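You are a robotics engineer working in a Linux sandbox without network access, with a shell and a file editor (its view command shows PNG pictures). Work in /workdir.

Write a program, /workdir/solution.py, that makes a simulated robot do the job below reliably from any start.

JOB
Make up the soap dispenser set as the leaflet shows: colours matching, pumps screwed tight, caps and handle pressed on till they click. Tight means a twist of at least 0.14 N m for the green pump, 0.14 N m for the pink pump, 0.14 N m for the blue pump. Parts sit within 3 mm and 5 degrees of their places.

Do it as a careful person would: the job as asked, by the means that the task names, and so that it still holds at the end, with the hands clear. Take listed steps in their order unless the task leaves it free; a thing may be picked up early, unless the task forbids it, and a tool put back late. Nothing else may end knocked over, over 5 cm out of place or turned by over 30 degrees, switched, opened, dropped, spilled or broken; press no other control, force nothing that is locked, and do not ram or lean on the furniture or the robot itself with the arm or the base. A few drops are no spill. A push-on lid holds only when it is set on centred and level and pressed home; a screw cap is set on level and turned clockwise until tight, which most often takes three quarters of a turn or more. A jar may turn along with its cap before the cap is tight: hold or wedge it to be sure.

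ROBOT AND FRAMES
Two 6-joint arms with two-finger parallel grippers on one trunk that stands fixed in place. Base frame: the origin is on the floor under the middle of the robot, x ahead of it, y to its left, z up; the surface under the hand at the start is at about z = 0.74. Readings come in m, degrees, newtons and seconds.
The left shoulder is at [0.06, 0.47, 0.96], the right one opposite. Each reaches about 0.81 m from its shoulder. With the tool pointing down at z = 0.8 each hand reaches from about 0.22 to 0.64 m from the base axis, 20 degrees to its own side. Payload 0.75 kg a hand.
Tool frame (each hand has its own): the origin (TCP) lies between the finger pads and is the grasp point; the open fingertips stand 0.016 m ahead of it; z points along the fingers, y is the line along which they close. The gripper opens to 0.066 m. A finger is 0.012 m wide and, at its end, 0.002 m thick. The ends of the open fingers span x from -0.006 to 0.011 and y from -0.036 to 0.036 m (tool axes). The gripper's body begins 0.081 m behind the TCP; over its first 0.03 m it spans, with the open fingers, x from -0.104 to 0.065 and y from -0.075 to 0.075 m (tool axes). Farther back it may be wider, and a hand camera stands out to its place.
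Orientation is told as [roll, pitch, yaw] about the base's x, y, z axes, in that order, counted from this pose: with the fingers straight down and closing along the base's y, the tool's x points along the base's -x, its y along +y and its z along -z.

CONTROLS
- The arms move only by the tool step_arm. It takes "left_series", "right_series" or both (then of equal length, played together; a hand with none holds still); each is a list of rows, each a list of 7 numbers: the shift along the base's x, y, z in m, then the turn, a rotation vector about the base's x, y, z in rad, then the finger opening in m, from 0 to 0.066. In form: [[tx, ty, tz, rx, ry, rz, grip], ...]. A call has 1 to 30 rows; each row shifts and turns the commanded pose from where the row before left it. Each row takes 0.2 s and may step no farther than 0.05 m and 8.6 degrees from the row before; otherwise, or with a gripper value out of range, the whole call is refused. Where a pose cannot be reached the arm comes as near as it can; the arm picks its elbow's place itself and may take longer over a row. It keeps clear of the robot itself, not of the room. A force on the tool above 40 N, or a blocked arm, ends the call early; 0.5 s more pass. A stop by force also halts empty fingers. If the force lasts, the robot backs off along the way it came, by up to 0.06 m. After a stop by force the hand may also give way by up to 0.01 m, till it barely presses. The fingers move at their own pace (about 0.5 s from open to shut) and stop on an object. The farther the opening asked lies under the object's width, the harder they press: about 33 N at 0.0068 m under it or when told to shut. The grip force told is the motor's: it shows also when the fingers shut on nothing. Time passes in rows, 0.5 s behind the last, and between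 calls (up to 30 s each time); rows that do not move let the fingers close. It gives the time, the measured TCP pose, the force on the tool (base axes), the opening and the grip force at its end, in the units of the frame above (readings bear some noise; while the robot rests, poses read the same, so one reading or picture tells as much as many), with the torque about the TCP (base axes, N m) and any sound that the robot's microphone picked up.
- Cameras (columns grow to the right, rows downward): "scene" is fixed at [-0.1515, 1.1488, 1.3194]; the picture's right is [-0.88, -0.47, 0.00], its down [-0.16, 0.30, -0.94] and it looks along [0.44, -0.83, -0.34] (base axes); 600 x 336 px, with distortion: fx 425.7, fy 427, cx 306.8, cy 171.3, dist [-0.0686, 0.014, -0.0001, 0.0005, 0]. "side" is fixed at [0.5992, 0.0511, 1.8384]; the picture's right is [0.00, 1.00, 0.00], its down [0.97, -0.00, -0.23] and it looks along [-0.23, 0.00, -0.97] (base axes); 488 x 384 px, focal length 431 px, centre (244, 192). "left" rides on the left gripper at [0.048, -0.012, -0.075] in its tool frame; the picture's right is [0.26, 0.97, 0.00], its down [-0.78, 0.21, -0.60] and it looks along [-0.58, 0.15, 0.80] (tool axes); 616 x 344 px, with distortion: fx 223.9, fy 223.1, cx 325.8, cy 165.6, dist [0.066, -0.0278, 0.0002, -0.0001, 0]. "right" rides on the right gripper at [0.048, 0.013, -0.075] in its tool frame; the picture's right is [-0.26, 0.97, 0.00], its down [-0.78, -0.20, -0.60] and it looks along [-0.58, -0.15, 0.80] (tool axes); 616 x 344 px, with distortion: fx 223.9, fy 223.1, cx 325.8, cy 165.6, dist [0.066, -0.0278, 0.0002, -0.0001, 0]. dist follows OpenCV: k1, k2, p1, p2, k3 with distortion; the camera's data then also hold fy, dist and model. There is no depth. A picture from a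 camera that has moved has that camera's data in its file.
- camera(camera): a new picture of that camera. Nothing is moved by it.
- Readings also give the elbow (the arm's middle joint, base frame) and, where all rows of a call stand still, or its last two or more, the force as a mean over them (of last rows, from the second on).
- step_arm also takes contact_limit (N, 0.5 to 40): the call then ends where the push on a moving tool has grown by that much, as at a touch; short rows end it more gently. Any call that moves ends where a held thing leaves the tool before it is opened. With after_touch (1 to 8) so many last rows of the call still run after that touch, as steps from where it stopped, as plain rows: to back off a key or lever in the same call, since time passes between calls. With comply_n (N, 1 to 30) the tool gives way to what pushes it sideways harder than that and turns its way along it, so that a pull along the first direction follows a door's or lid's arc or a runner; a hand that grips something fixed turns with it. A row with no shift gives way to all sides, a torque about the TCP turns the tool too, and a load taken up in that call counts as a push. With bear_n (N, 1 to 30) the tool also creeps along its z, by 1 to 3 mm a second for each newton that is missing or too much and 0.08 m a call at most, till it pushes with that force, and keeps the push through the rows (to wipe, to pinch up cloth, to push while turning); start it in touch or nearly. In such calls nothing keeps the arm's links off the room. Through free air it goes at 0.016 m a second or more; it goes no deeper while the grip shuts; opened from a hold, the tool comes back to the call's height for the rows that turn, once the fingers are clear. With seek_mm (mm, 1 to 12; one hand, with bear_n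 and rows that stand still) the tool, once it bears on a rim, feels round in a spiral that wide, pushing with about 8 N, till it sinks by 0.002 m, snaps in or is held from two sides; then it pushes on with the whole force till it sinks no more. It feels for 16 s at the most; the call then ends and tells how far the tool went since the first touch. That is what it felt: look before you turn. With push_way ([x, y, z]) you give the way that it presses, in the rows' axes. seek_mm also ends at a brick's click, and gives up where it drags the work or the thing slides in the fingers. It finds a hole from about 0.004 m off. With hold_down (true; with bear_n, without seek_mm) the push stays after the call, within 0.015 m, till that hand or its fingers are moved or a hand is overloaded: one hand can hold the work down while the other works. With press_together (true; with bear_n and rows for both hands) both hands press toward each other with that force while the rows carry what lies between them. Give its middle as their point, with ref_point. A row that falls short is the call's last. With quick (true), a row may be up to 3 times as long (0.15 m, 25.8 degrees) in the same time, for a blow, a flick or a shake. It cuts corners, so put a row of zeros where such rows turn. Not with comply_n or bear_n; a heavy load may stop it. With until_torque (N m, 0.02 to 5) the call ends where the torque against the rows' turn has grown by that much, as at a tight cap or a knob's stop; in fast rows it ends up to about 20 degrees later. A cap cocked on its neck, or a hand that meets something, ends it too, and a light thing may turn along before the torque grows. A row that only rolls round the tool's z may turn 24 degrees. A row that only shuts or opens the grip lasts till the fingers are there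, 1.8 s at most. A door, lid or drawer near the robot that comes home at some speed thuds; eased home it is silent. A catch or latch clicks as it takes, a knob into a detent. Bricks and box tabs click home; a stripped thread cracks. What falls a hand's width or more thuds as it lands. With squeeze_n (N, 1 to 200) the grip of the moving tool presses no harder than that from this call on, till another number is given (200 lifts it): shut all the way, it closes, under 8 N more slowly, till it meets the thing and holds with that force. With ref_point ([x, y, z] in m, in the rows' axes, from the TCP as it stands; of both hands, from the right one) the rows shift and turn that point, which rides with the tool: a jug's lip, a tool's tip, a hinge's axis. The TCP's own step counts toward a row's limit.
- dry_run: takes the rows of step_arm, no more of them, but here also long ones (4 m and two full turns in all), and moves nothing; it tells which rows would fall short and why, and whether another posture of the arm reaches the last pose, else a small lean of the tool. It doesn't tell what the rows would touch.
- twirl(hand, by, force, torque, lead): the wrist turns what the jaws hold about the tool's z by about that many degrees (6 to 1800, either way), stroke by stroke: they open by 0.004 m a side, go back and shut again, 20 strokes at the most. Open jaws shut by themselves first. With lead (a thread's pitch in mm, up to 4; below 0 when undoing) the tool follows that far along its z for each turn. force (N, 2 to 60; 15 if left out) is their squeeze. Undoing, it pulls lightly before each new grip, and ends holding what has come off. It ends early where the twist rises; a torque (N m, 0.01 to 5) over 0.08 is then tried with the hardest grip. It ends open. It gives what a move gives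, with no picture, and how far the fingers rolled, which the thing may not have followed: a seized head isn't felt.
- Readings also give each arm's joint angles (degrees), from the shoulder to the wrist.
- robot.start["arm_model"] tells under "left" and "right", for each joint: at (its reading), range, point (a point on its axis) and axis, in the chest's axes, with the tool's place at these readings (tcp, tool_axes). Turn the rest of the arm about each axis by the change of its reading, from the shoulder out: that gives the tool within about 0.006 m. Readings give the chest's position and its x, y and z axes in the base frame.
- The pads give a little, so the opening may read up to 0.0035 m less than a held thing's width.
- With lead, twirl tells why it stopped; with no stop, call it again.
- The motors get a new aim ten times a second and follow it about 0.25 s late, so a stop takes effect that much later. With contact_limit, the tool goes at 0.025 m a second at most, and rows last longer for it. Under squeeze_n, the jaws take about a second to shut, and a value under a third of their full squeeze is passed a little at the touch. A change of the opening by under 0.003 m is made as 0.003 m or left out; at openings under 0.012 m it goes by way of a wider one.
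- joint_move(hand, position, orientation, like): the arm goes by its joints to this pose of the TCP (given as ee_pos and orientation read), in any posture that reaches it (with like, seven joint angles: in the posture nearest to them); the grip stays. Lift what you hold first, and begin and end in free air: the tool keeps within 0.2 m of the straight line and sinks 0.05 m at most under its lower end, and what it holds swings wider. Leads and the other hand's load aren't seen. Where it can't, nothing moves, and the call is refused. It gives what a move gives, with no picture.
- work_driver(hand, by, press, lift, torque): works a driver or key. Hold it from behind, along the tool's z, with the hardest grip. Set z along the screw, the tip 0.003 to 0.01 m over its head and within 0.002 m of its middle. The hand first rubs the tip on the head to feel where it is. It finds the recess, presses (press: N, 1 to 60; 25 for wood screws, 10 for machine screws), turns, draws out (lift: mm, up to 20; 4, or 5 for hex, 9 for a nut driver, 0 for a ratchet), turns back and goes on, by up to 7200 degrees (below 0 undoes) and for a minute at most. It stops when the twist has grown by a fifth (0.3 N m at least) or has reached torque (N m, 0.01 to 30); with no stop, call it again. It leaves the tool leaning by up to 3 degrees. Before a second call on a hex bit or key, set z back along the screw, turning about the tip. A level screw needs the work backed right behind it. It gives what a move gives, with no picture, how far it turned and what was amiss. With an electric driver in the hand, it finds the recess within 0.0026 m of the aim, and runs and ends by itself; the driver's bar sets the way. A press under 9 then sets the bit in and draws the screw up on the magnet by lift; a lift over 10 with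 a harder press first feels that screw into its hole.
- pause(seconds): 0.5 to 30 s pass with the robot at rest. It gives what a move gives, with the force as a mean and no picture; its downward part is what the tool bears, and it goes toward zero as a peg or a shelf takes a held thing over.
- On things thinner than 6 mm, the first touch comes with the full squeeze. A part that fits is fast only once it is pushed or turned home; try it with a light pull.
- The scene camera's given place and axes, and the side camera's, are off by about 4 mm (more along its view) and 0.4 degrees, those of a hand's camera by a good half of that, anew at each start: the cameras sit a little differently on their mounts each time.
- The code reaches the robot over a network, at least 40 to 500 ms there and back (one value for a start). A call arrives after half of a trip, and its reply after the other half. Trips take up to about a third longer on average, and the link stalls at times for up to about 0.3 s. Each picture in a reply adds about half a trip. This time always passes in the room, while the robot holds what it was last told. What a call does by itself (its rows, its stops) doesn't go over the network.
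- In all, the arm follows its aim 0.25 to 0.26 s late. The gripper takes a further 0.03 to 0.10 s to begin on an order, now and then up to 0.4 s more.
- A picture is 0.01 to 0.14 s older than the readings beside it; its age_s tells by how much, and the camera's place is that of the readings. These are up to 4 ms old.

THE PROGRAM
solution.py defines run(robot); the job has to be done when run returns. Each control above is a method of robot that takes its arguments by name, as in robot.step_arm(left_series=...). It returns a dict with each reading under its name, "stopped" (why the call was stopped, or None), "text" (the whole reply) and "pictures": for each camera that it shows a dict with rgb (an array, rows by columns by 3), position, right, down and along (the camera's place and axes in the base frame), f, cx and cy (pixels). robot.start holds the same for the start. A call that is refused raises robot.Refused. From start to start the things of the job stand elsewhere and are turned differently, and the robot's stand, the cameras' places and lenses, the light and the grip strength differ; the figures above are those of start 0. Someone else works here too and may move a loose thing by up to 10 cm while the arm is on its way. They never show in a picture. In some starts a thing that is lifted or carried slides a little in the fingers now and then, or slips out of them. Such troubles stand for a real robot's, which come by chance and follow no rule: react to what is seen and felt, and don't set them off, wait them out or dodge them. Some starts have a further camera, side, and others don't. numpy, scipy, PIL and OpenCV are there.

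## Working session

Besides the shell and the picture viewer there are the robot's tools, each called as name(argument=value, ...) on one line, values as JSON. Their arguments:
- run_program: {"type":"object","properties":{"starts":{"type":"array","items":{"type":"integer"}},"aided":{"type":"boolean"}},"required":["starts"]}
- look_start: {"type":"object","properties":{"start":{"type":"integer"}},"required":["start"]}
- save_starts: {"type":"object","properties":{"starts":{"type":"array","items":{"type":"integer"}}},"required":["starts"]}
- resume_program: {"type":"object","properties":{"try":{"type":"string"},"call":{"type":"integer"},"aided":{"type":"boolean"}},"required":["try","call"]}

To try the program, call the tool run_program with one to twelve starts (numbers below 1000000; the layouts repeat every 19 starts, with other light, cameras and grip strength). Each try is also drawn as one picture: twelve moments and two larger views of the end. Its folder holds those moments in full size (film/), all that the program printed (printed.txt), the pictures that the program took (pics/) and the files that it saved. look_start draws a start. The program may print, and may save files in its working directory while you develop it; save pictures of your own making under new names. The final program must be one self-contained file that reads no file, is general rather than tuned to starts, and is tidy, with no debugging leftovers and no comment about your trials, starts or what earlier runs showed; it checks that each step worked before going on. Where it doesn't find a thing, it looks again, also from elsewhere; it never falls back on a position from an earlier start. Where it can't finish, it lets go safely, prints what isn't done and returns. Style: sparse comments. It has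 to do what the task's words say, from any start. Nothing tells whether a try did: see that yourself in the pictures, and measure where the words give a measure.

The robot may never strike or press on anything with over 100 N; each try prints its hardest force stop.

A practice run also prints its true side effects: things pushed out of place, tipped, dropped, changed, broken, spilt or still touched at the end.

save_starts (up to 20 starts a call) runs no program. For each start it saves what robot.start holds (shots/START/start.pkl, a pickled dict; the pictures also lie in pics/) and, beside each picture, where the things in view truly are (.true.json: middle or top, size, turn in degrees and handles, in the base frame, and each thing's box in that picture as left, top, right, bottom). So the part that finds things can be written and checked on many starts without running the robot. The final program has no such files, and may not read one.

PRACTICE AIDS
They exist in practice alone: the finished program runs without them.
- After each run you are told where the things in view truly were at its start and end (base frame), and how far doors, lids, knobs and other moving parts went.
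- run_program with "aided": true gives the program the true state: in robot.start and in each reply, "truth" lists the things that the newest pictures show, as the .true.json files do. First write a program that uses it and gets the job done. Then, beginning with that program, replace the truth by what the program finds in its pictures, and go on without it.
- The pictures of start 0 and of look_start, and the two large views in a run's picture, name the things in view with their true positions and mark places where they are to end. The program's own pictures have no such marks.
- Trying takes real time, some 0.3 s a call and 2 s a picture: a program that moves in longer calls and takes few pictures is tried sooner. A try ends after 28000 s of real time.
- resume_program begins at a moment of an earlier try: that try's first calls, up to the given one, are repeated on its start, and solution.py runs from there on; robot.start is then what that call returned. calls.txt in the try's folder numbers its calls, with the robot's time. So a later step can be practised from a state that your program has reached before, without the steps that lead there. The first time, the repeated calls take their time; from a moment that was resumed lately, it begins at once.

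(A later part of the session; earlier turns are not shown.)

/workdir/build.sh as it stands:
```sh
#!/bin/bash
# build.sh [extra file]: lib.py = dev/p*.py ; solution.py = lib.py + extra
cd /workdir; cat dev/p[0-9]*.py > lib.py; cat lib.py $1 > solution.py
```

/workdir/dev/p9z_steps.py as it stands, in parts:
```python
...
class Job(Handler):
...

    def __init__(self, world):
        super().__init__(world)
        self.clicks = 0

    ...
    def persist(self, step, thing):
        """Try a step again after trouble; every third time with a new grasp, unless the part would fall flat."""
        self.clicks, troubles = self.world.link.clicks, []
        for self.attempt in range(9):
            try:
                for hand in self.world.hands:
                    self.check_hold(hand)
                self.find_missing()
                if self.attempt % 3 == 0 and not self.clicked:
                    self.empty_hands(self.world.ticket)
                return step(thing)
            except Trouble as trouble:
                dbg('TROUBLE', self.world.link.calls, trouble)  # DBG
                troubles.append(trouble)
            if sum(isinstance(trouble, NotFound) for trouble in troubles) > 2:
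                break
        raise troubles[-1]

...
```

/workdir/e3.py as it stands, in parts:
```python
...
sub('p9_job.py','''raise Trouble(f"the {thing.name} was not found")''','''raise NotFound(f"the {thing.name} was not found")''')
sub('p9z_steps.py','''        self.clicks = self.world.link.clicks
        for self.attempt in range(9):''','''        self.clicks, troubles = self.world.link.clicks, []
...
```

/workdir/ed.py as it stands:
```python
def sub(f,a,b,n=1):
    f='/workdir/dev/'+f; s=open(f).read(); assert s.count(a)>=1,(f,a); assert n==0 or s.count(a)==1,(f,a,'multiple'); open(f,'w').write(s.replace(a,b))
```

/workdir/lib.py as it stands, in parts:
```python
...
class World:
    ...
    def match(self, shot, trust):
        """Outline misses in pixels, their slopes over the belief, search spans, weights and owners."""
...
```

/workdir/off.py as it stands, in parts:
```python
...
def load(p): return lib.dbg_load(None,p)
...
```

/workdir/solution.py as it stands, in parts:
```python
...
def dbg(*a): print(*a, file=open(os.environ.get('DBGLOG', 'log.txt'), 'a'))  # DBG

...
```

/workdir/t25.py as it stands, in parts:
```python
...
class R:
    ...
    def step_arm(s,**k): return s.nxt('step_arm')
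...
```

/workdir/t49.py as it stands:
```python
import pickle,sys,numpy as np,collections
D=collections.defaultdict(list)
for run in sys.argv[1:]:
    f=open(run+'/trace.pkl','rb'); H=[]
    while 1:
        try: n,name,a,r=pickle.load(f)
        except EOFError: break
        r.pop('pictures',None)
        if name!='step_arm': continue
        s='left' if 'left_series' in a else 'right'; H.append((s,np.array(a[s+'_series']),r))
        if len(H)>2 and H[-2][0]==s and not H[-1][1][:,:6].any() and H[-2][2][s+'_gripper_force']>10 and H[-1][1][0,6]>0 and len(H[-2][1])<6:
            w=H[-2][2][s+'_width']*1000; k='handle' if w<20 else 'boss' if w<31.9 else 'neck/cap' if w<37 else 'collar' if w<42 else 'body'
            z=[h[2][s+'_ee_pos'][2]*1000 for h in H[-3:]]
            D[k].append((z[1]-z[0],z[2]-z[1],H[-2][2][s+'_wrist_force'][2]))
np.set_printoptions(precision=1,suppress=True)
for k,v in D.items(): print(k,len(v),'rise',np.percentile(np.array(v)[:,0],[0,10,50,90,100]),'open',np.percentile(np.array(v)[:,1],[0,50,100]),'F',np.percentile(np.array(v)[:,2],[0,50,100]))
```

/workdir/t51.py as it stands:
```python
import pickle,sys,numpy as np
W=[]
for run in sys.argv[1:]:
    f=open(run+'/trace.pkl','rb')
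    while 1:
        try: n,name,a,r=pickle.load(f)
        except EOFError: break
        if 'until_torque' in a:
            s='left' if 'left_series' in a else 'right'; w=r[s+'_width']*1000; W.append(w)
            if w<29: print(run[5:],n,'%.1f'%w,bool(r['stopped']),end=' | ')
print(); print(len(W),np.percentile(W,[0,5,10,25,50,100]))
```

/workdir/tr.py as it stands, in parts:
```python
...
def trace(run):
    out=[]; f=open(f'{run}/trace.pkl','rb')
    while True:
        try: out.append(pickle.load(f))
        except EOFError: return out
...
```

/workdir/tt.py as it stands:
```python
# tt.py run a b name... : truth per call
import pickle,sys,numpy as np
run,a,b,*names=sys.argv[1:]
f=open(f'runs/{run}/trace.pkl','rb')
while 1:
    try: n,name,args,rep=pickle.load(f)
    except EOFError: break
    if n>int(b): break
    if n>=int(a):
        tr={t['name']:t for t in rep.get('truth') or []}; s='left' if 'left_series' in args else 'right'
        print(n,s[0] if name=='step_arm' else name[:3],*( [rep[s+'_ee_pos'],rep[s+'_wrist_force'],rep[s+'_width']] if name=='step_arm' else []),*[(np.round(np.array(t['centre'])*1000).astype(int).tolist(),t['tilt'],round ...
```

```bash
cd /workdir && cat > final.py <<'E'
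# final.py [out]: dev/p*.py without the DBG lines, with a check for unused names
import ast,glob,re,sys,collections
src=''.join(open(f).read() for f in sorted(glob.glob('dev/p[0-9]*.py')))
src=''.join(l for l in src.splitlines(True) if '# DBG' not in l)
src=re.sub(r'\n{4,}','\n\n\n',src)
out=sys.argv[1] if len(sys.argv)>1 else 'solution.py'
open(out,'w').write(src)
tree=ast.parse(src)
loads=collections.Counter([n.id for n in ast.walk(tree) if isinstance(n,ast.Name) and isinstance(n.ctx,ast.Load)]+[n.attr for n in ast.walk(tree) if isinstance(n,ast.Attribute) and isinstance(n.ctx,ast.Load)])
for n in ast.walk(tree):
    if isinstance(n,(ast.FunctionDef,ast.ClassDef)) and not loads[n.name] and n.name not in('run','__init__'): print('unused def',n.name)
    if isinstance(n,ast.Attribute) and isinstance(n.ctx,ast.Store) and not loads[n.attr]: print('unused attr',n.attr)
    if isinstance(n,ast.FunctionDef):
        l={m.id for m in ast.walk(n) if isinstance(m,ast.Name) and isinstance(m.ctx,ast.Load)}
        s={m.id for m in ast.walk(n) if isinstance(m,ast.Name) and isinstance(m.ctx,ast.Store)}|{a.arg for a in n.args.args}
        if s-l-{'_','self'}: print('unused local',n.name,s-l-{'_','self'})
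for n in tree.body:
    for m in ast.walk(n) if isinstance(n,ast.Assign) else []:
        if isinstance(m,ast.Name) and isinstance(m.ctx,ast.Store) and not loads[m.id]: print('unused global',m.id)
print(len(src.splitlines()),'lines; longest',max(map(len,src.splitlines())),'; suspicious:',re.findall(r'dbg|pickle|truth|open\(|imwrite',src))
E
python3 - <<'E'
from ed import sub
sub('p9z_steps.py','''    except Trouble as trouble:
        print(f"Stopped: {trouble}. Not done: {', '.join(thing.name for _, thing in steps)}.")''','''    except Exception as trouble:
        if not isinstance(trouble, Trouble): import traceback; dbg('TROUBLE', traceback.format_exc())  # DBG
        print(f"Stopped: {trouble}. Not done: {', '.join(thing.name for _, thing in steps) or 'the last look'}.")''')
E
python3 final.py /tmp/final.py; ./build.sh; cp -r dev dev_036
```

```text
2074 lines; longest 136 ; suspicious: []
```

run_program(starts=[90,91,92,93,94,95,96,97,98,99,104,119], aided=true)

```text
start 90: the program ran to its end; ended at 1337 s after 542 calls; force stops 0; side effects: none; picture: runs/036_start90/film.png
truly, at the start (base frame, m): green bottle middle [0.312, 0.231, 0.802], turned -34.0 degrees; pink bottle middle [0.338, 0.446, 0.802], turned -81.0 degrees; blue bottle middle [0.565, 0.336, 0.802], turned 53.0 degrees; price ticket middle [0.51, 0.05, 0.77], turned -90.0 degrees; green pump middle [0.47, -0.17, 0.823], turned -90.0 degrees; green cap middle [0.516, -0.043, 0.767], turned -116.0 degrees; pink pump middle [0.47, -0.245, 0.823], turned -90.0 degrees; pink cap middle [0.443, -0.403, 0.767], turned 124.0 degrees; blue pump middle [0.47, -0.32, 0.823], turned -90.0 degrees; blue cap middle [0.549, -0.369, 0.767], turned -92.0 degrees;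 carrying handle middle [0.505, 0.3, 0.843], turned -90.0 degrees; bottle carrier middle [0.354, 0.03, 0.766], turned -90.0 degrees; pump board middle [0.435, 0.03, 0.788], turned -90.0 degrees
truly, at the end (base frame, m): green bottle middle [0.36, 0.089, 0.808], turned -94.0 degrees; pink bottle middle [0.359, 0.032, 0.808], turned -91.0 degrees; blue bottle middle [0.357, -0.026, 0.808], turned -92.0 degrees; price ticket middle [0.32, 0.033, 0.776], turned -91.0 degrees; green pump middle [0.36, 0.089, 0.834], turned -105.0 degrees; green cap middle [0.36, 0.089, 0.884], turned -58.0 degrees; pink pump middle [0.359, 0.032, 0.834], turned -14.0 degrees; pink cap middle [0.359, 0.032, 0.884], turned 138.0 degrees; blue pump middle [0.357, -0.026, 0.834], turned 80.0 degrees; blue cap middle [0.357, -0.026, 0.884], turned -58.0 degrees; carrying handle middle [0.358, 0.032, 0.85], turned -91.0 degrees
The set is made up.

start 91: the program ran to its end; ended at 1108 s after 505 calls; force stops 0; side effects: none; picture: runs/036_start91/film.png
truly, at the start (base frame, m): green bottle middle [0.388, 0.254, 0.802], turned 30.0 degrees; pink bottle middle [0.536, 0.025, 0.802], turned -27.0 degrees; blue bottle middle [0.291, 0.163, 0.802], turned 75.0 degrees; price ticket middle [0.46, -0.05, 0.77], turned -90.0 degrees; green pump middle [0.42, -0.27, 0.823], turned -90.0 degrees; green cap middle [0.522, -0.319, 0.767], turned 161.0 degrees; pink pump middle [0.42, -0.345, 0.823], turned -90.0 degrees; pink cap middle [0.406, -0.156, 0.767], turned 103.0 degrees; blue pump middle [0.42, -0.42, 0.823], turned -90.0 degrees; blue cap middle [0.502, -0.444, 0.767], turned 72.0 degrees; carrying handle middle [0.455, 0.2, 0.843], turned -90.0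 degrees; bottle carrier middle [0.304, -0.07, 0.766], turned -90.0 degrees; pump board middle [0.385, -0.07, 0.788], turned -90.0 degrees
truly, at the end (base frame, m): green bottle middle [0.309, -0.01, 0.808], turned -90.0 degrees; pink bottle middle [0.307, -0.069, 0.808], turned -91.0 degrees; blue bottle middle [0.306, -0.127, 0.808], turned -89.0 degrees; price ticket middle [0.269, -0.067, 0.776], turned -91.0 degrees; green pump middle [0.309, -0.01, 0.834], turned -150.0 degrees; green cap middle [0.309, -0.01, 0.884], turned -146.0 degrees; pink pump middle [0.307, -0.069, 0.834], turned -94.0 degrees; pink cap middle [0.307, -0.069, 0.884], turned 113.0 degrees; blue pump middle [0.306, -0.127, 0.834], turned 166.0 degrees; blue cap middle [0.306, -0.127, 0.884], turned 136.0 degrees; carrying handle middle [0.307, -0.069, 0.85], turned -91.0 degrees; orange lead middle [0.49, 0.574, 0.743]
The set is made up.

start 92: the program ran to its end; ended at 1325 s after 615 calls; force stops 0; side effects: none; picture: runs/036_start92/film.png
truly, at the start (base frame, m): green bottle middle [0.365, 0.125, 0.802], turned 150.0 degrees; pink bottle middle [0.391, 0.289, 0.802], turned 155.0 degrees; blue bottle middle [0.262, 0.321, 0.802], turned 102.0 degrees; price ticket middle [0.46, -0.05, 0.77], turned -90.0 degrees; green pump middle [0.42, -0.27, 0.823], turned -90.0 degrees; green cap middle [0.498, -0.421, 0.767], turned -94.0 degrees; pink pump middle [0.42, -0.345, 0.823], turned -90.0 degrees; pink cap middle [0.474, -0.32, 0.767], turned 86.0 degrees; blue pump middle [0.42, -0.42, 0.823], turned -90.0 degrees; blue cap middle [0.384, -0.165, 0.767], turned -91.0 degrees; carrying handle middle [0.455, 0.2, 0.843], turned -90.0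 degrees; bottle carrier middle [0.304, -0.07, 0.766], turned -90.0 degrees; pump board middle [0.385, -0.07, 0.788], turned -90.0 degrees; leaflet middle [0.697, -0.083, 0.873], turned -90.0 degrees
truly, at the end (base frame, m): green bottle middle [0.31, -0.013, 0.808], turned -93.0 degrees; pink bottle middle [0.311, -0.07, 0.808], turned -90.0 degrees; blue bottle middle [0.311, -0.128, 0.808], turned -90.0 degrees; price ticket middle [0.272, -0.07, 0.776], turned -90.0 degrees; green pump middle [0.31, -0.013, 0.834], turned 73.0 degrees; green cap middle [0.31, -0.013, 0.884], turned -25.0 degrees; pink pump middle [0.311, -0.07, 0.834], turned 86.0 degrees; pink cap middle [0.311, -0.07, 0.884], turned -44.0 degrees; blue pump middle [0.311, -0.128, 0.834], turned 167.0 degrees; blue cap middle [0.311, -0.128, 0.884], turned 133.0 degrees; carrying handle middle [0.311, -0.07, 0.85], turned -90.0 degrees; orange lead middle [0.49, 0.574, 0.743]
The set is made up.

start 93: the program ran to its end; ended at 1608 s after 656 calls; force stops 0; side effects: none; picture: runs/036_start93/film.png
truly, at the start (base frame, m): green bottle middle [0.486, 0.362, 0.802], turned -86.0 degrees; pink bottle middle [0.494, 0.264, 0.802], turned -97.0 degrees; blue bottle middle [0.41, 0.249, 0.802], turned -6.0 degrees; price ticket middle [0.56, 0.1, 0.77], turned -90.0 degrees; green pump middle [0.52, -0.12, 0.823], turned -90.0 degrees; green cap middle [0.346, -0.326, 0.767], turned 176.0 degrees; pink pump middle [0.52, -0.195, 0.823], turned -90.0 degrees; pink cap middle [0.635, -0.166, 0.767], turned -29.0 degrees; blue pump middle [0.52, -0.27, 0.823], turned -90.0 degrees; blue cap middle [0.442, -0.18, 0.767], turned -114.0 degrees; carrying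 handle middle [0.555, 0.35, 0.843], turned -90.0 degrees; bottle carrier middle [0.404, 0.08, 0.766], turned -90.0 degrees; pump board middle [0.485, 0.08, 0.788], turned -90.0 degrees
truly, at the end (base frame, m): green bottle middle [0.406, 0.138, 0.808], turned -92.0 degrees; pink bottle middle [0.404, 0.079, 0.808], turned -88.0 degrees; blue bottle middle [0.404, 0.021, 0.808], turned -92.0 degrees; price ticket middle [0.367, 0.081, 0.776], turned -92.0 degrees; green pump middle [0.406, 0.138, 0.834], turned -17.0 degrees; green cap middle [0.406, 0.138, 0.884], turned -8.0 degrees; pink pump middle [0.404, 0.079, 0.834], turned -9.0 degrees; pink cap middle [0.404, 0.079, 0.884], turned -29.0 degrees; blue pump middle [0.404, 0.021, 0.834], turned -116.0 degrees; blue cap middle [0.404, 0.021, 0.884], turned -74.0 degrees; carrying handle middle [0.405, 0.08, 0.85], turned -92.0 degrees
The set is made up.

start 94: the program ran to its end; ended at 1361 s after 582 calls; force stops 0; side effects: none; picture: runs/036_start94/film.png
truly, at the start (base frame, m): green bottle middle [0.569, 0.139, 0.802], turned 40.0 degrees; pink bottle middle [0.343, 0.33, 0.802], turned 47.0 degrees; blue bottle middle [0.332, 0.416, 0.802], turned 50.0 degrees; price ticket middle [0.51, 0.05, 0.77], turned -90.0 degrees; green pump middle [0.47, -0.17, 0.823], turned -90.0 degrees; green cap middle [0.416, -0.403, 0.767], turned 37.0 degrees; pink pump middle [0.47, -0.245, 0.823], turned -90.0 degrees; pink cap middle [0.543, -0.097, 0.767], turned 158.0 degrees; blue pump middle [0.47, -0.32, 0.823], turned -90.0 degrees; blue cap middle [0.433, -0.087, 0.767], turned -35.0 degrees; carrying handle middle [0.505, 0.3, 0.843], turned -90.0 degrees;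 bottle carrier middle [0.354, 0.03, 0.766], turned -90.0 degrees; pump board middle [0.435, 0.03, 0.788], turned -90.0 degrees
truly, at the end (base frame, m): green bottle middle [0.36, 0.088, 0.808], turned -91.0 degrees; pink bottle middle [0.36, 0.031, 0.808], turned -88.0 degrees; blue bottle middle [0.359, -0.027, 0.808], turned -95.0 degrees; price ticket middle [0.321, 0.031, 0.776], turned -90.0 degrees; green pump middle [0.36, 0.088, 0.834], turned 109.0 degrees; green cap middle [0.36, 0.088, 0.884], turned 71.0 degrees; pink pump middle [0.36, 0.031, 0.834], turned -164.0 degrees; pink cap middle [0.36, 0.031, 0.884], turned -137.0 degrees; blue pump middle [0.359, -0.027, 0.834], turned -146.0 degrees; blue cap middle [0.359, -0.027, 0.884], turned -43.0 degrees; carrying handle middle [0.359, 0.031, 0.85], turned -90.0 degrees
The set is made up.

start 95: the program ran to its end; ended at 1121 s after 515 calls; force stops 0; side effects: none; picture: runs/036_start95/film.png
truly, at the start (base frame, m): green bottle middle [0.32, 0.263, 0.802], turned -115.0 degrees; pink bottle middle [0.45, 0.435, 0.802], turned 109.0 degrees; blue bottle middle [0.443, 0.292, 0.802], turned 110.0 degrees; price ticket middle [0.51, 0.1, 0.77], turned -90.0 degrees; green pump middle [0.47, -0.12, 0.823], turned -90.0 degrees; green cap middle [0.533, -0.325, 0.767], turned -88.0 degrees; pink pump middle [0.47, -0.195, 0.823], turned -90.0 degrees; pink cap middle [0.365, -0.062, 0.767], turned 178.0 degrees; blue pump middle [0.47, -0.27, 0.823], turned -90.0 degrees; blue cap middle [0.535, -0.109, 0.767], turned 144.0 degrees; carrying handle middle [0.505, 0.35, 0.843], turned -90.0 degrees; bottle carrier middle [0.354, 0.08, 0.766], turned -90.0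 degrees; pump board middle [0.435, 0.08, 0.788], turned -90.0 degrees
truly, at the end (base frame, m): green bottle middle [0.36, 0.137, 0.808], turned -87.0 degrees; pink bottle middle [0.36, 0.078, 0.808], turned -91.0 degrees; blue bottle middle [0.358, 0.021, 0.808], turned -90.0 degrees; price ticket middle [0.321, 0.079, 0.776], turned -91.0 degrees; green pump middle [0.36, 0.137, 0.834], turned -17.0 degrees; green cap middle [0.36, 0.137, 0.884], turned -127.0 degrees; pink pump middle [0.36, 0.078, 0.834], turned 128.0 degrees; pink cap middle [0.36, 0.078, 0.884], turned -177.0 degrees; blue pump middle [0.358, 0.021, 0.834], turned 161.0 degrees; blue cap middle [0.358, 0.021, 0.884], turned -163.0 degrees; carrying handle middle [0.359, 0.078, 0.85], turned -91.0 degrees
The set is made up.

start 96: the program ran to its end; ended at 1130 s after 554 calls; force stops 0; side effects: none; picture: runs/036_start96/film.png
truly, at the start (base frame, m): green bottle middle [0.492, 0.031, 0.802], turned 68.0 degrees; pink bottle middle [0.32, 0.145, 0.802], turned 23.0 degrees; blue bottle middle [0.435, 0.323, 0.802], turned 153.0 degrees; price ticket middle [0.51, -0.05, 0.77], turned -90.0 degrees; green pump middle [0.47, -0.27, 0.823], turned -90.0 degrees; green cap middle [0.301, -0.262, 0.767], turned 100.0 degrees; pink pump middle [0.47, -0.345, 0.823], turned -90.0 degrees; pink cap middle [0.378, -0.448, 0.767], turned 143.0 degrees; blue pump middle [0.47, -0.42, 0.823], turned -90.0 degrees; blue cap middle [0.572, -0.27, 0.767], turned -100.0 degrees; carrying handle middle [0.505, 0.2, 0.843], turned -90.0 degrees; bottle carrier middle [0.354, -0.07, 0.766], turned -90.0 degrees; pump board middle [0.435, -0.07, 0.788], turned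 -90.0 degrees
truly, at the end (base frame, m): green bottle middle [0.362, -0.013, 0.808], turned -90.0 degrees; pink bottle middle [0.361, -0.07, 0.808], turned -91.0 degrees; blue bottle middle [0.36, -0.129, 0.808], turned -91.0 degrees; price ticket middle [0.322, -0.069, 0.776], turned -91.0 degrees; green pump middle [0.362, -0.013, 0.834], turned 173.0 degrees; green cap middle [0.362, -0.013, 0.884], turned 106.0 degrees; pink pump middle [0.361, -0.07, 0.834], turned -154.0 degrees; pink cap middle [0.361, -0.07, 0.884], turned -164.0 degrees; blue pump middle [0.36, -0.129, 0.834], turned 100.0 degrees; blue cap middle [0.36, -0.129, 0.884], turned -73.0 degrees; carrying handle middle [0.36, -0.07, 0.85], turned -91.0 degrees; orange lead middle [0.54, 0.574, 0.743]
The set is made up.

start 97: the program ran to its end; ended at 1119 s after 522 calls; force stops 0; side effects: none; picture: runs/036_start97/film.png
truly, at the start (base frame, m): green bottle middle [0.346, 0.172, 0.802], turned 30.0 degrees; pink bottle middle [0.539, 0.214, 0.802], turned -51.0 degrees; blue bottle middle [0.439, 0.083, 0.802], turned -61.0 degrees; price ticket middle [0.46, 0.0, 0.77], turned -90.0 degrees; green pump middle [0.42, -0.22, 0.823], turned -90.0 degrees; green cap middle [0.31, -0.363, 0.767], turned 85.0 degrees; pink pump middle [0.42, -0.295, 0.823], turned -90.0 degrees; pink cap middle [0.513, -0.121, 0.767], turned -81.0 degrees; blue pump middle [0.42, -0.37, 0.823], turned -90.0 degrees; blue cap middle [0.499, -0.252, 0.767], turned -84.0 degrees; carrying handle middle [0.455, 0.25, 0.843], turned -90.0 degrees; bottle carrier middle [0.304, -0.02, 0.766], turned -90.0 degrees; pump board middle [0.385, -0.02, 0.788], turned -90.0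 degrees; orange lead middle [0.49, 0.624, 0.743]; blue lead middle [0.49, 0.792, 0.743]; orange plug middle [0.596, 0.652, 0.747], turned -90.0 degrees
truly, at the end (base frame, m): green bottle middle [0.311, 0.037, 0.808], turned -92.0 degrees; pink bottle middle [0.309, -0.022, 0.808], turned -90.0 degrees; blue bottle middle [0.308, -0.079, 0.808], turned -95.0 degrees; price ticket middle [0.271, -0.02, 0.776], turned -91.0 degrees; green pump middle [0.311, 0.037, 0.834], turned -176.0 degrees; green cap middle [0.311, 0.037, 0.884], turned 129.0 degrees; pink pump middle [0.309, -0.022, 0.834], turned -83.0 degrees; pink cap middle [0.309, -0.022, 0.884], turned -59.0 degrees; blue pump middle [0.308, -0.079, 0.834], turned -71.0 degrees; blue cap middle [0.308, -0.079, 0.884], turned -45.0 degrees; carrying handle middle [0.309, -0.021, 0.85], turned -91.0 degrees; orange lead middle [0.49, 0.624, 0.743]
The set is made up.

start 98: the program ran to its end; ended at 1262 s after 571 calls; force stops 0; side effects: none; picture: runs/036_start98/film.png
truly, at the start (base frame, m): green bottle middle [0.483, 0.055, 0.802], turned -175.0 degrees; pink bottle middle [0.398, 0.294, 0.802], turned -130.0 degrees; blue bottle middle [0.389, 0.137, 0.802], turned 116.0 degrees; price ticket middle [0.46, -0.05, 0.77], turned -90.0 degrees; green pump middle [0.42, -0.27, 0.823], turned -90.0 degrees; green cap middle [0.463, -0.49, 0.767], turned 163.0 degrees; pink pump middle [0.42, -0.345, 0.823], turned -90.0 degrees; pink cap middle [0.438, -0.155, 0.767], turned 74.0 degrees; blue pump middle [0.42, -0.42, 0.823], turned -90.0 degrees; blue cap middle [0.387, -0.494, 0.767], turned 10.0 degrees; carrying handle middle [0.455, 0.2, 0.843],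 turned -90.0 degrees; bottle carrier middle [0.304, -0.07, 0.766], turned -90.0 degrees; pump board middle [0.385, -0.07, 0.788], turned -90.0 degrees; leaflet middle [0.72, -0.036, 0.873], turned -84.0 degrees
truly, at the end (base frame, m): green bottle middle [0.31, -0.012, 0.808], turned -93.0 degrees; pink bottle middle [0.309, -0.07, 0.808], turned -92.0 degrees; blue bottle middle [0.309, -0.127, 0.808], turned -89.0 degrees; price ticket middle [0.271, -0.069, 0.776], turned -91.0 degrees; green pump middle [0.31, -0.012, 0.834], turned 70.0 degrees; green cap middle [0.31, -0.012, 0.884], turned -130.0 degrees; pink pump middle [0.309, -0.07, 0.834], turned -22.0 degrees; pink cap middle [0.309, -0.07, 0.884], turned 87.0 degrees; blue pump middle [0.309, -0.127, 0.834], turned 138.0 degrees; blue cap middle [0.309, -0.127, 0.884], turned 13.0 degrees; carrying handle middle [0.309, -0.069, 0.85], turned -91.0 degrees; orange lead middle [0.49, 0.574, 0.743]
The set is made up.

start 99: the program ran to its end; ended at 1227 s after 567 calls; force stops 0; side effects: none; picture: runs/036_start99/film.png
truly, at the start (base frame, m): green bottle middle [0.543, 0.056, 0.802], turned -46.0 degrees; pink bottle middle [0.487, 0.184, 0.802], turned 79.0 degrees; blue bottle middle [0.311, 0.254, 0.802], turned -118.0 degrees; price ticket middle [0.46, 0.1, 0.77], turned -90.0 degrees; green pump middle [0.42, -0.12, 0.823], turned -90.0 degrees; green cap middle [0.486, -0.086, 0.767], turned 30.0 degrees; pink pump middle [0.42, -0.195, 0.823], turned -90.0 degrees; pink cap middle [0.34, -0.196, 0.767], turned -12.0 degrees; blue pump middle [0.42, -0.27, 0.823], turned -90.0 degrees; blue cap middle [0.317, -0.34, 0.767], turned -146.0 degrees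; carrying handle middle [0.455, 0.35, 0.843], turned -90.0 degrees; bottle carrier middle [0.304, 0.08, 0.766], turned -90.0 degrees; pump board middle [0.385, 0.08, 0.788], turned -90.0 degrees; leaflet middle [0.712, 0.115, 0.873], turned -86.0 degrees
truly, at the end (base frame, m): green bottle middle [0.309, 0.137, 0.808], turned -90.0 degrees; pink bottle middle [0.306, 0.078, 0.808], turned -94.0 degrees; blue bottle middle [0.305, 0.021, 0.808], turned -91.0 degrees; price ticket middle [0.268, 0.079, 0.776], turned -91.0 degrees; green pump middle [0.309, 0.137, 0.834], turned -103.0 degrees; green cap middle [0.309, 0.137, 0.884], turned 25.0 degrees; pink pump middle [0.306, 0.078, 0.834], turned 159.0 degrees; pink cap middle [0.306, 0.078, 0.884], turned 21.0 degrees; blue pump middle [0.305, 0.021, 0.834], turned -17.0 degrees; blue cap middle [0.305, 0.021, 0.884], turned -108.0 degrees; carrying handle middle [0.306, 0.078, 0.85], turned -92.0 degrees
The set is made up.

start 104: the program ran to its end; ended at 1342 s after 538 calls; force stops 0; side effects: none; picture: runs/036_start104/film.png
truly, at the start (base frame, m): green bottle middle [0.368, 0.17, 0.802], turned -56.0 degrees; pink bottle middle [0.636, 0.217, 0.802], turned 55.0 degrees; blue bottle middle [0.395, 0.383, 0.802], turned -144.0 degrees; price ticket middle [0.56, 0.0, 0.77], turned -90.0 degrees; green pump middle [0.52, -0.22, 0.823], turned -90.0 degrees; green cap middle [0.405, -0.314, 0.767], turned 41.0 degrees; pink pump middle [0.52, -0.295, 0.823], turned -90.0 degrees; pink cap middle [0.476, -0.045, 0.767], turned 87.0 degrees; blue pump middle [0.52, -0.37, 0.823], turned -90.0 degrees; blue cap middle [0.443, -0.381, 0.767], turned -135.0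 degrees; carrying handle middle [0.555, 0.25, 0.843], turned -90.0 degrees; bottle carrier middle [0.404, -0.02, 0.766], turned -90.0 degrees; pump board middle [0.485, -0.02, 0.788], turned -90.0 degrees
truly, at the end (base frame, m): green bottle middle [0.407, 0.036, 0.808], turned -95.0 degrees; pink bottle middle [0.406, -0.023, 0.808], turned -91.0 degrees; blue bottle middle [0.405, -0.08, 0.808], turned -92.0 degrees; price ticket middle [0.368, -0.021, 0.776], turned -92.0 degrees; green pump middle [0.407, 0.036, 0.834], turned -83.0 degrees; green cap middle [0.407, 0.036, 0.884], turned 43.0 degrees; pink pump middle [0.406, -0.023, 0.834], turned -164.0 degrees; pink cap middle [0.406, -0.023, 0.884], turned 26.0 degrees; blue pump middle [0.405, -0.08, 0.834], turned 42.0 degrees; blue cap middle [0.405, -0.08, 0.884], turned -86.0 degrees; carrying handle middle [0.406, -0.022, 0.85], turned -92.0 degrees
The set is made up.

start 119: the program ran to its end; ended at 1314 s after 556 calls; force stops 0; side effects: none; picture: runs/036_start119/film.png
truly, at the start (base frame, m): green bottle middle [0.464, -0.209, 0.802], turned 63.0 degrees; pink bottle middle [0.513, 0.188, 0.802], turned -78.0 degrees; blue bottle middle [0.404, 0.185, 0.802], turned -7.0 degrees; price ticket middle [0.46, -0.1, 0.77], turned -90.0 degrees; green pump middle [0.42, -0.32, 0.823], turned -90.0 degrees; green cap middle [0.391, -0.104, 0.767], turned 1.0 degrees; pink pump middle [0.42, -0.395, 0.823], turned -90.0 degrees; pink cap middle [0.296, -0.266, 0.767], turned -174.0 degrees; blue pump middle [0.42, -0.47, 0.823], turned -90.0 degrees; blue cap middle [0.274, -0.529, 0.767], turned -166.0 degrees; carrying handle middle [0.455, 0.15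, 0.843], turned -90.0 degrees; bottle carrier middle [0.304, -0.12, 0.766], turned -90.0 degrees; pump board middle [0.385, -0.12, 0.788], turned -90.0 degrees
truly, at the end (base frame, m): green bottle middle [0.308, -0.063, 0.808], turned -93.0 degrees; pink bottle middle [0.307, -0.12, 0.808], turned -90.0 degrees; blue bottle middle [0.306, -0.178, 0.808], turned -93.0 degrees; price ticket middle [0.269, -0.119, 0.776], turned -91.0 degrees; green pump middle [0.308, -0.063, 0.834], turned 124.0 degrees; green cap middle [0.308, -0.063, 0.884], turned 96.0 degrees; pink pump middle [0.307, -0.12, 0.834], turned -119.0 degrees; pink cap middle [0.307, -0.12, 0.884], turned -170.0 degrees; blue pump middle [0.306, -0.178, 0.834], turned -74.0 degrees; blue cap middle [0.306, -0.178, 0.884], turned -91.0 degrees; carrying handle middle [0.307, -0.12, 0.85], turned -91.0 degrees; bottle carrier middle [0.301, -0.12, 0.766], turned -91.0 degrees; pump board middle [0.385, -0.12, 0.788], turned -90.0 degrees; orange lead middle [0.49, 0.524, 0.743]
The set is made up.
```

```bash
cd /workdir; python3 ck.py runs/036_* | cut -c1-190; python3 t51.py runs/036_*; python3 t49.py runs/036_start9[0-7]
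```

```text
036_start104 tilts {} labels [-3, 1, 0] fmax 31 clicks 4
    wedge T-3/12 T3/12 T-12/286 T-8/286 T-15/137 T-12/134 | final [12, 287, 134]
036_start119 tilts {} labels [-2, 1, -2] fmax 31 clicks 4
    wedge T-1/217 F58/217 F118/218 F164/217 F24/331 T-31/331 T-14/330 T-21/24 T-15/19 | final [217, 331, 19]
     pink pump | TROUBLE 251 the pink pump is not tight
     handle 507 |    ! 526 ["right hand out of reach, approached as far as the arm can: row 9 (row 9: the arm would meet the robot's body; short by 0.004 m and 1.0 degrees)"]
     handle 507 |    ! 527 ["right hand out of reach, approached as far as the arm can: row 1 (row 1: the arm would meet the robot's body; short by 0.009 m and 2.0 degrees)"]
     handle 507 |    ! 550 ["right hand out of reach, approached as far as the arm can: row 1 (row 1: the arm would meet the robot's body; short by 0.013 m and 4.0 degrees)"]
     handle 507 |    ! 556 ["right hand out of reach, approached as far as the arm can: row 1 (row 1: the arm would meet the robot's body; short by 0.035 m and 7.0 degrees)"]
036_start90 tilts {} labels [-3, 0, -1] fmax 33 clicks 4
    wedge T-7/349 T-4/349 T-8/76 T-2/77 T-18/175 T-13/172 | final [349, 77, 172]
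036_start91 tilts {} labels [1, 0, 2] fmax 33 clicks 4
    wedge T-14/300 T-10/299 T-1/357 F58/357 F118/358 F164/358 F25/256 T-32/256 T-30/255 | final [300, 357, 255]
     blue pump |    ! 316 ['stopped in row 3 (right hand): the held thing left the tool; the commanded pose is now the measured one']
     blue pump | TROUBLE 319 the blue pump is not tight
036_start92 tilts {} labels [-3, 0, 0] fmax 31 clicks 4
    wedge T-20/166 T-18/166 T-16/177 T-12/177 F24/257 T-30/257 T-8/256 | final [166, 176, 257]
     pink pump | TROUBLE 229 the pink pump does not go in
     blue pump | TROUBLE 395 the blue pump is not tight
     handle 562 |    ! 570 ['stopped in row 5 (left hand): the held thing left the tool; the commanded pose is now the measured one']
     handle 562 | TROUBLE 570 the handle slipped out of the hand
036_start93 tilts {} labels [0, 4, 0] fmax 33 clicks 4
    wedge F23/75 F83/75 F143/75 F23/76 F83/75 F143/75 T-32/75 T-22/75 T15/79 F73/79 T86/79 T-2/336 T20/336 | final [75, 79, 336]
     green pump | TROUBLE 169 the green pump is not tight
     green pump | TROUBLE 213 the green pump is not tight
     handle 562 |    ! 591 ['stopped in row 4 (left hand): the held thing left the tool; the commanded pose is now the measured one']
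     handle 562 | TROUBLE 591 the handle slipped out of the hand
     handle 562 | MISSING carrier
     handle 562 | TROUBLE 611 the carrier has been moved
036_start94 tilts {} labels [-1, 2, -5] fmax 33 clicks 4
    wedge T-9/200 F49/200 T68/201 T-2/285 T3/284 T-11/309 T10/309 | final [200, 284, 309]
     pink pump | TROUBLE 212 the pink pump does not go in
     pink cap | TROUBLE 439 the pink cap does not go in
036_start95 tilts {} labels [4, 0, 1] fmax 34 clicks 4
    wedge T-8/70 T18/70 T-3/220 T1/220 T-9/250 T21/251 | final [70, 219, 251]
036_start96 tilts {} labels [1, 0, 0] fmax 33 clicks 4
    wedge T-16/263 T-11/263 T-3/297 T1/297 T-5/192 T-3/191 | final [263, 297, 191]
     pink bottle | TROUBLE 68 the pink bottle does not go in
036_start97 tilts {} labels [-1, 1, -4] fmax 32 clicks 4
    wedge T1/276 F60/276 T64/276 T-12/7 T18/7 T-13/24 T-10/24 | final [276, 7, 24]
     green bottle |    ! 22 ['stopped in row 7 (left hand): the held thing left the tool; the commanded pose is now the measured one']
     green bottle | TROUBLE 22 the green bottle slipped out of the hand
036_start98 tilts {} labels [-2, -1, 2] fmax 35 clicks 4
    wedge F24/164 T-30/163 F28/162 T35/163 T2/70 T5/70 T3/227 T18/227 | final [163, 70, 227]
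     green pump | TROUBLE 151 the green pump is not tight
     green cap | MISSING green cap
036_start99 tilts {} labels [2, -2, 1] fmax 32 clicks 4
    wedge T-19/346 T5/347 T1/253 F59/253 F118/252 F164/253 T-4/74 F55/74 T59/74 | final [347, 253, 74]
     green cap | MISSING green cap
036_start119 247 21.3 False | 036_start91 315 25.3 False | 036_start92 391 27.1 False | 036_start98 147 19.9 False | 
93 [19.9 30.2 30.4 30.4 30.4 30.7]
boss 125 rise [-0.8 -0.1  0.1  0.4  2.1] open [-3.7  0.1  0.7] F [-3.5  0.5  9.3]
neck/cap 36 rise [-0.8  0.   0.2  0.4  0.4] open [-2.3  0.   1. ] F [-2.3  1.1  7.4]
collar 25 rise [-0.1  0.   0.2  0.5  1.8] open [-2.2  0.1  0.5] F [-1.8  0.5  3.6]
handle 17 rise [-4.  -2.5  0.   1.   3.5] open [-0.6  0.1  1.1] F [-4.5  0.9  3.5]
```

```bash
cd /workdir && for s in 92 93; do echo == $s; awk '/CHECKPOINT handle/{f=1} f' runs/036_start$s/log.txt | grep -v "settle\|^fit\|^travel" | cut -c1-170 | head -32; done; python3 tt.py 036_start92 567 571 handle; python3 tt.py 036_start93 587 592 handle
```

```text
== 92
CHECKPOINT handle 562 time 1203.9 00:47:50
plan handle 33 left tilt 24 
  truth handle true [145. 270.  94.] tilt 0 yaw -90.0 est-true [0.2 0.4 0.4] lean 0.1
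gripped handle 0.0165 29.4 [-0.94 -0.15  0.23  0.05 -0.11 -0.23]
   ! 570 ['stopped in row 5 (left hand): the held thing left the tool; the commanded pose is now the measured one']
TROUBLE 570 the handle slipped out of the hand
search handle [(0.42, 75.0, 646.0, -6.0, 88), (0.41, 85.0, 284.0, -6.0, 88), (0.39, 278.0, 627.0, 3.0, 88)]
  truth handle true [143. 270.  95.] tilt 1 yaw -90.0 est-true [-1.5 -3.2 -0.6] lean 0.1
plan handle 33 left tilt 19 
  truth handle true [143. 270.  95.] tilt 1 yaw -90.0 est-true [-1.2  0.2 -0.6] lean 0.1
gripped handle 0.0165 29.2 [-0.75 -0.15 -1.68 -0.41  0.14 -0.17]
  truth handle true [  4.  -1. 146.] tilt 1 yaw -90.0 est-true [-0.5  0.1  0.3] lean 1.5
  truth carrier true [-5.  0. 17.] tilt 0 yaw -90.0 est-true [-0.7 -0.3 -0. ] lean 0.0
  truth handle true [  4.  -1. 146.] tilt 1 yaw -90.0 est-true [-0.6  0.1  0.6] lean 1.6
enter handle [ 0.59  1.17 -2.07] [ 3.6 -6.8  1.9]
enter handle [ 0.79 -0.45 -7.68] [ 2.1 -5.4  2.1]
lower handle [0.1  2.17 0.78] [ 0.1 -1.9  2.5]
press 9 [309.3  -70.46 942.56] [ 1.1 -4.5 10.4] 0.0165
press 16 [308.9  -69.76 942.45] [ 1.9 -4.1 16.5] 0.0165
   ! 603 ['heard: snap']
press 22 [308.69 -70.16 941.35] [ 3.2 -9.7 21. ] 0.0165
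confirm handle (np.int64(89), np.int64(85)) -1.6
  truth handle true [  1.   0. 101.] tilt 0 yaw -90.0 est-true [-0.6  0.5 -0.6] lean 0.3
  truth carrier true [-5.  0. 17.] tilt 0 yaw -90.0 est-true [-0.5 -0.   0. ] lean 0.0
== 93
CHECKPOINT handle 562 time 1368.8 00:52:12
plan handle 11 left tilt 0 
  truth handle true [145. 270.  94.] tilt 0 yaw -90.0 est-true [-0.2  1.2  0.4] lean 0.0
gripped handle 0.0166 33.4 [ 0.14  0.85  0.35 -0.16  0.14 -0.03]
  truth handle true [ -6.   2. 130.] tilt 1 yaw -91.0 est-true [0.8 0.8 0.4] lean 0.8
  truth carrier true [-11.   0.  17.] tilt 0 yaw -91.0 est-true [-0.5  0.1  0. ] lean 0.0
  truth handle true [ -6.   3. 130.] tilt 1 yaw -91.0 est-true [ 1.   0.1 -0.1] lean 0.8
enter handle [ 1.54 -1.87 -1.1 ] [ 7.9 -7.9  0.9]
enter handle [-3.36 -1.72 -1.25] [-2.7  2.  -2. ]
   ! 591 ['stopped in row 4 (left hand): the held thing left the tool; the commanded pose is now the measured one']
TROUBLE 591 the handle slipped out of the hand
search handle [(0.71, 105.0, -309.0, 3.0, 88), (0.71, 106.0, -290.0, 3.0, 88), (0.71, -256.0, -280.0, 3.0, 88)]
  truth handle true [ -5.   0. 102.] tilt 0 yaw -91.0 est-true [-0.6  0.7 -2. ] lean 0.5
plan handle 14 left tilt 11 
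  truth handle true [ -5.   0. 102.] tilt 0 yaw -91.0 est-true [ 0.6  1.5 -0. ] lean 1.0
gripped handle 0.0164 32.8 [-0.37 -0.05 -1.65 -0.41  0.11 -0.07]
  truth handle true [ -5.  -2. 143.] tilt 1 yaw -91.0 est-true [-0.2  0.6  0.1] lean 0.4
  truth carrier true [-11.   0.  17.] tilt 0 yaw -91.0 est-true [-0.7  0.2  0. ] lean 0.0
MISSING carrier
TROUBLE 611 the carrier has been moved
search carrier [(0.4, 4.0, 11.0, 0.0, 0), (0.39, 3.0, 7.0, 0.0, 0), (0.36, -29.0, -82.0, 0.0, 0)]
  truth carrier true [-11.   0.  17.] tilt 0 yaw -91.0 est-true [0.7 5.7 0.4] lean 0.1
  truth handle true [ -5.   5. 147.] tilt 2 yaw -91.0 est-true [-0.9  0.5 -0.3] lean 2.0
  truth carrier true [-11.   0.  17.] tilt 0 yaw -91.0 est-true [-0.6  0.2  0.2] lean 0.1
  truth handle true [ -5.   5. 147.] tilt 2 yaw -92.0 est-true [ 0.2  0.1 -0.1] lean 2.1
enter handle [ 0.34 -0.94 -5.85] [ 0.2 -1.3  2.2]
lower handle [ 0.8  -1.1  -0.66] [ 0.2 -0.8  2.6]
press 9 [410.65  82.71 940.33] [-2.2  2.2  9.1] 0.0162
press 16 [410.86  83.01 936.91] [ 3.2 -2.6 16. ] 0.0143
press 22 [410.77  83.01 936.73] [ 4.4 -3.1 21.7] 0.0143
confirm handle (np.int64(109), np.int64(98)) -3.1
  truth handle true [ -5.   0. 102.] tilt 0 yaw -92.0 est-true [-0.5  0.  -1. ] lean 0.1
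567 l [0.4562, 0.204, 0.9381] [1.8, 0.1, 2.8] 0.0387 ([455, 200, 843], 0, -90) 
568 l [0.4548, 0.2045, 0.9346] [1.9, 0.4, 2.0] 0.0387 ([455, 200, 843], 0, -90) 
569 l [0.4548, 0.2044, 0.9344] [1.2, 0.6, 3.7] 0.0165 ([455, 200, 843], 0, -90) 
570 l [0.4542, 0.2048, 0.9722] [-3.3, 0.8, -1.0] 0.0 ([453, 200, 844], 1, -90) 
571 r [0.247, -0.1447, 1.0834] [0.4, 0.3, -3.6] 0.0658 ([453, 200, 844], 1, -90) 
587 l [0.4093, 0.0809, 0.9837] [2.1, -1.6, 0.7] 0.0166 ([405, 78, 882], 1, -91) 
588 l [0.4084, 0.082, 0.9835] [-2.5, 2.9, -0.9] 0.0166 ([404, 79, 882], 2, -91) 
589 l [0.4087, 0.082, 0.9763] [7.9, -7.9, 0.9] 0.0166 ([405, 79, 875], 1, -91) 
590 l [0.404, 0.0831, 0.9761] [-2.7, 2.0, -2.0] 0.0162 ([403, 80, 873], 1, -91) 
591 l [0.4067, 0.0861, 0.9696] [-0.9, 2.6, 0.3] 0.0 ([405, 80, 851], 0, -91) 
592 l [0.4926, 0.4396, 1.0925] [4.9, -0.6, 1.9] 0.0657 ([405, 80, 851], 0, -91) 
```

```bash
cd /workdir && cat > t52.py <<'E'
import pickle,sys,numpy as np,re
for run in sys.argv[1:]:
    L=open(run+'/log.txt').read().split('\n')
    cks=[(int(l.split()[-4]),' '.join(l.split()[1:-4])) for l in L if l.startswith('CHECKPOINT')]
    est=[]; last=None
    for l in L:
        if l.startswith('label'): last=l.split()[1:3]
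        if l.startswith('CHECKPOINT') and last: est.append(last); last=None
    f=open(run+'/trace.pkl','rb'); tr={}; at={}
    while 1:
        try: n,name,a,r=pickle.load(f)
        except EOFError: break
        tr.update({t['name']:t for t in r.get('truth') or []})
        if 'bottle carrier' in tr: at[n]=[round((tr[c+' bottle']['yaw']-tr['bottle carrier']['yaw']+180)%360-180) if c+' bottle' in tr else 0 for c in('green','pink','blue')]
    k={s:n for n,s in cks}
    if 'handle' not in k: continue
    print(run[5:],*[f"| est {est[i][0]}({est[i][1]}) true {at[k[s]][i]} precap {at[k['green cap']][i]} postcap {at[k['ticket']][i]} end {at[n][i]}" for i,s in enumerate(('pink pump','blue pump','green cap'))])
E
python3 t52.py runs/036_*; python3 - <<'E'
import pickle,numpy as np
f=open('/workdir/runs/036_start119/trace.pkl','rb')
while 1:
    try: n,name,a,r=pickle.load(f)
    except EOFError: break
    if n in(525,526,527,549,550,555,556): print(n,*[r[k] for k in('right_ee_pos','right_orientation','right_joint angles','left_ee_pos')])
E
```

```text
036_start104 | est -2(2) true -3 precap -2 postcap -3 end -3 | est 3(6) true 0 precap 1 postcap 1 end 1 | est 0(4) true 0 precap 0 postcap 0 end 0
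036_start119 | est -1(3) true -2 precap -2 postcap -2 end -2 | est 2(6) true 2 precap 1 postcap 1 end 1 | est 0(4) true -1 precap -1 postcap -1 end -2
036_start90 | est -3(3) true -2 precap -2 postcap -3 end -3 | est -3(6) true 0 precap 0 postcap 0 end 0 | est 3(5) true -1 precap -1 postcap -1 end -1
036_start91 | est 2(2) true 1 precap 1 postcap 1 end 1 | est 1(5) true 0 precap 0 postcap 0 end 0 | est 2(1) true 2 precap 2 postcap 2 end 2
036_start92 | est 1(5) true -3 precap -3 postcap -3 end -3 | est 2(5) true 1 precap 1 postcap 0 end 0 | est 3(5) true 0 precap 0 postcap 0 end 0
036_start93 | est -3(5) true 1 precap 0 postcap -1 end 0 | est 2(4) true 3 precap 3 postcap 3 end 4 | est -2(5) true 0 precap 0 postcap -1 end 0
036_start94 | est -1(3) true -2 precap -2 postcap -1 end -1 | est 0(4) true 2 precap 2 postcap 2 end 2 | est -3(3) true -4 precap -4 postcap -4 end -5
036_start95 | est -1(5) true 2 precap 3 postcap 4 end 4 | est -1(2) true -1 precap -1 postcap 0 end 0 | est -1(5) true 1 precap 1 postcap 1 end 1
036_start96 | est 2(2) true 2 precap 2 postcap 1 end 1 | est 0(4) true -1 precap 0 postcap 0 end 0 | est 0(4) true 0 precap 0 postcap 0 end 0
036_start97 | est 0(2) true -1 precap -1 postcap -1 end -1 | est 2(5) true 0 precap 0 postcap 1 end 1 | est -2(3) true -3 precap -3 postcap -4 end -4
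036_start98 | est 0(3) true -2 precap -1 postcap -2 end -2 | est 1(5) true -1 precap 0 postcap -1 end -1 | est 2(2) true 3 precap 3 postcap 2 end 2
036_start99 | est -1(5) true 1 precap 1 postcap 1 end 2 | est -3(6) true -2 precap -3 postcap -3 end -2 | est -2(5) true 0 precap 0 postcap 0 end 1
525 [0.2047, -0.331, 0.9781] [0.1, -37.9, 76.0] [9.8, -45.7, 0.0, 150.5, 38.7, 64.0, -80.3] [0.3143, -0.1057, 0.9845]
526 [0.1698, -0.3481, 0.9246] [1.2, -41.5, 59.3] [7.5, -64.7, 0.0, 167.7, 39.7, 56.6, -68.8] [0.3144, -0.1057, 0.9841]
527 [0.1698, -0.3481, 0.9245] [1.3, -41.5, 59.3] [7.5, -64.7, 0.0, 167.7, 39.7, 56.6, -68.8] [0.3144, -0.1057, 0.984]
549 [0.1694, -0.3485, 0.9227] [1.7, -41.4, 58.6] [7.3, -64.8, 0.0, 168.1, 39.8, 56.5, -68.6] [0.2251, -0.0931, 0.906]
550 [0.1593, -0.3484, 0.9329] [6.5, -43.6, 53.3] [-2.6, -69.9, 0.0, 168.0, 43.2, 67.1, -70.7] [0.2252, -0.093, 0.9059]
555 [0.1726, -0.3244, 0.9008] [9.0, -44.5, 60.9] [7.5, -45.9, 0.0, 170.4, 57.2, 50.5, -93.5] [0.2945, 0.4911, 1.1057]
556 [0.1726, -0.3244, 0.9007] [9.0, -44.5, 60.9] [7.5, -45.9, 0.0, 170.4, 57.2, 50.5, -93.5] [0.2945, 0.4911, 1.1056]
```

```bash
cd /workdir && cat > t53.py <<'E'
import pickle,sys,numpy as np,re
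R=[]
for run in sys.argv[1:]:
    k=0; cy=0; col=''
    for l in open(run+'/log.txt'):
        if l.startswith('CHECKPOINT'): col=l.split()[1]; k=0
        if 'truth carrier' in l: cy=float(l.split('yaw ')[1].split()[0])+90
        if l.startswith(('boss','turned')): k=0
        if l.startswith('votes'): v=l[6:].rstrip('\n')
        m=re.match(r'label (\S+) (\S+) .*label (\S+)',l)
        if m:
            k+=1; e,d,t=map(float,m.groups()); t-=cy
            if abs(t)<12: R.append((k,d,e-t,col,t,v))
for k in(1,2):
    for lo,hi in((0,2),(3,3),(4,5),(6,99)):
        x=np.array([r[2] for r in R if r[0]==k and lo<=r[1]<=hi])
        if len(x): print(k,lo,hi,len(x),'mean %.1f sd %.1f max %.0f'%(x.mean(),x.std(),abs(x).max()))
for r in [r for r in R if r[0]==1 and 4<=r[1]<=6][-9:]: print(r[3][0],'%3.0f %3.0f'%(r[2],r[4]),r[5])
E
python3 t53.py runs/03[026]_*; grep -l "would meet" runs/0[23]*/log.txt | tr '\n' ' '; cat > t54.py <<'E'
import pickle,sys,numpy as np
for run in sys.argv[1:]:
    f=open(run+'/trace.pkl','rb'); m=0; mh=0
    while 1:
        try: n,name,a,r=pickle.load(f)
        except EOFError: break
        if name!='step_arm': continue
        s='left' if 'left_series' in a else 'right'; e=r[s+'_joint angles'][3]
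        if 'out of reach' in r['text']: print('\n  ',run[5:],n,r[s+'_joint angles'],r[s+'_ee_pos'])
        elif r[s+'_gripper_force']>10: mh=max(mh,e)
        else: m=max(m,e)
    print('%.0f/%.0f'%(m,mh),end=' ')
E
python3 t54.py runs/03[026]_*
```

```text
1 3 3 6 mean -0.3 sd 1.8 max 4
1 4 5 62 mean -0.2 sd 2.1 max 4
1 6 99 49 mean 1.4 sd 7.9 max 26
2 0 2 30 mean -0.2 sd 1.0 max 2
2 3 3 12 mean 1.1 sd 1.0 max 3
p  -3  -1                .....-##################################                                              
b  -2   1                .......###############################                                                
p   1  -1                                                ################################.......               
b   0   0                                                ################################.......               
p   2   0                                                ################################+......               
p   2  -1                                                ################################ ......               
g  -2   1                ...... ################################                                               
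p  -1  -2                ......################################                                                
b  -2   0                ......#################################                                               
runs/027_start40/log.txt runs/036_start119/log.txt 137/118 132/120 144/141 149/126 141/138 158/137 138/132 134/134 136/133 159/159 121/112 141/141 137/118 131/107 145/142 150/126 146/138 157/148 133/132 145/142 148/148 137/137 130/130 154/154 141/141 
   036_start119 526 [7.5, -64.7, 0.0, 167.7, 39.7, 56.6, -68.8] [0.1698, -0.3481, 0.9246]

   036_start119 527 [7.5, -64.7, 0.0, 167.7, 39.7, 56.6, -68.8] [0.1698, -0.3481, 0.9245]

   036_start119 550 [-2.6, -69.9, 0.0, 168.0, 43.2, 67.1, -70.7] [0.1593, -0.3484, 0.9329]

   036_start119 556 [7.5, -45.9, 0.0, 170.4, 57.2, 50.5, -93.5] [0.1726, -0.3244, 0.9007]
170/149 136/133 137/135 159/159 120/106 141/141 147/120 135/131 144/142 144/126 144/138 
```

```bash
cd /workdir && grep -m2 "would meet" runs/027_start40/log.txt | cut -c1-60; python3 - <<'E'
import pickle,numpy as np,os
f=open('/workdir/runs/036_start92/trace.pkl','rb')
while 1:
    n,name,a,r=pickle.load(f)
    if n==570: rows=a['left_series']; break
open('solution.py','w').write('''
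def run(robot):
    for row in %r:
        for h in range(2):
            r = robot.step_arm(left_series=[[v/2 for v in row]]); t = {t['name']: t for t in r['truth']}['carrying handle']
            print(r['left_ee_pos'][2], r['left_wrist_force'][2], r['left_width'], r['left_gripper_force'], [round(v*1000) for v in t['centre']], t['tilt'])
''' % rows)
if os.path.exists('/workdir/runs/027_start40/trace.pkl'):
    f=open('/workdir/runs/027_start40/trace.pkl','rb')
    while 1:
        n,name,a,r=pickle.load(f)
        if 'would meet' in r.get('text',''): print(r['left_joint angles'],r['right_joint angles']); break
E
```

```text
   ! 477 ["left hand out of reach, approached as far as the 
   ! 489 ["left hand out of reach, approached as far as the 
[113.6, 34.4, 0.0, 51.0, -35.8, 112.6, 92.0] [68.5, 29.6, 0.0, 86.4, -9.5, 60.6, -17.6]
```

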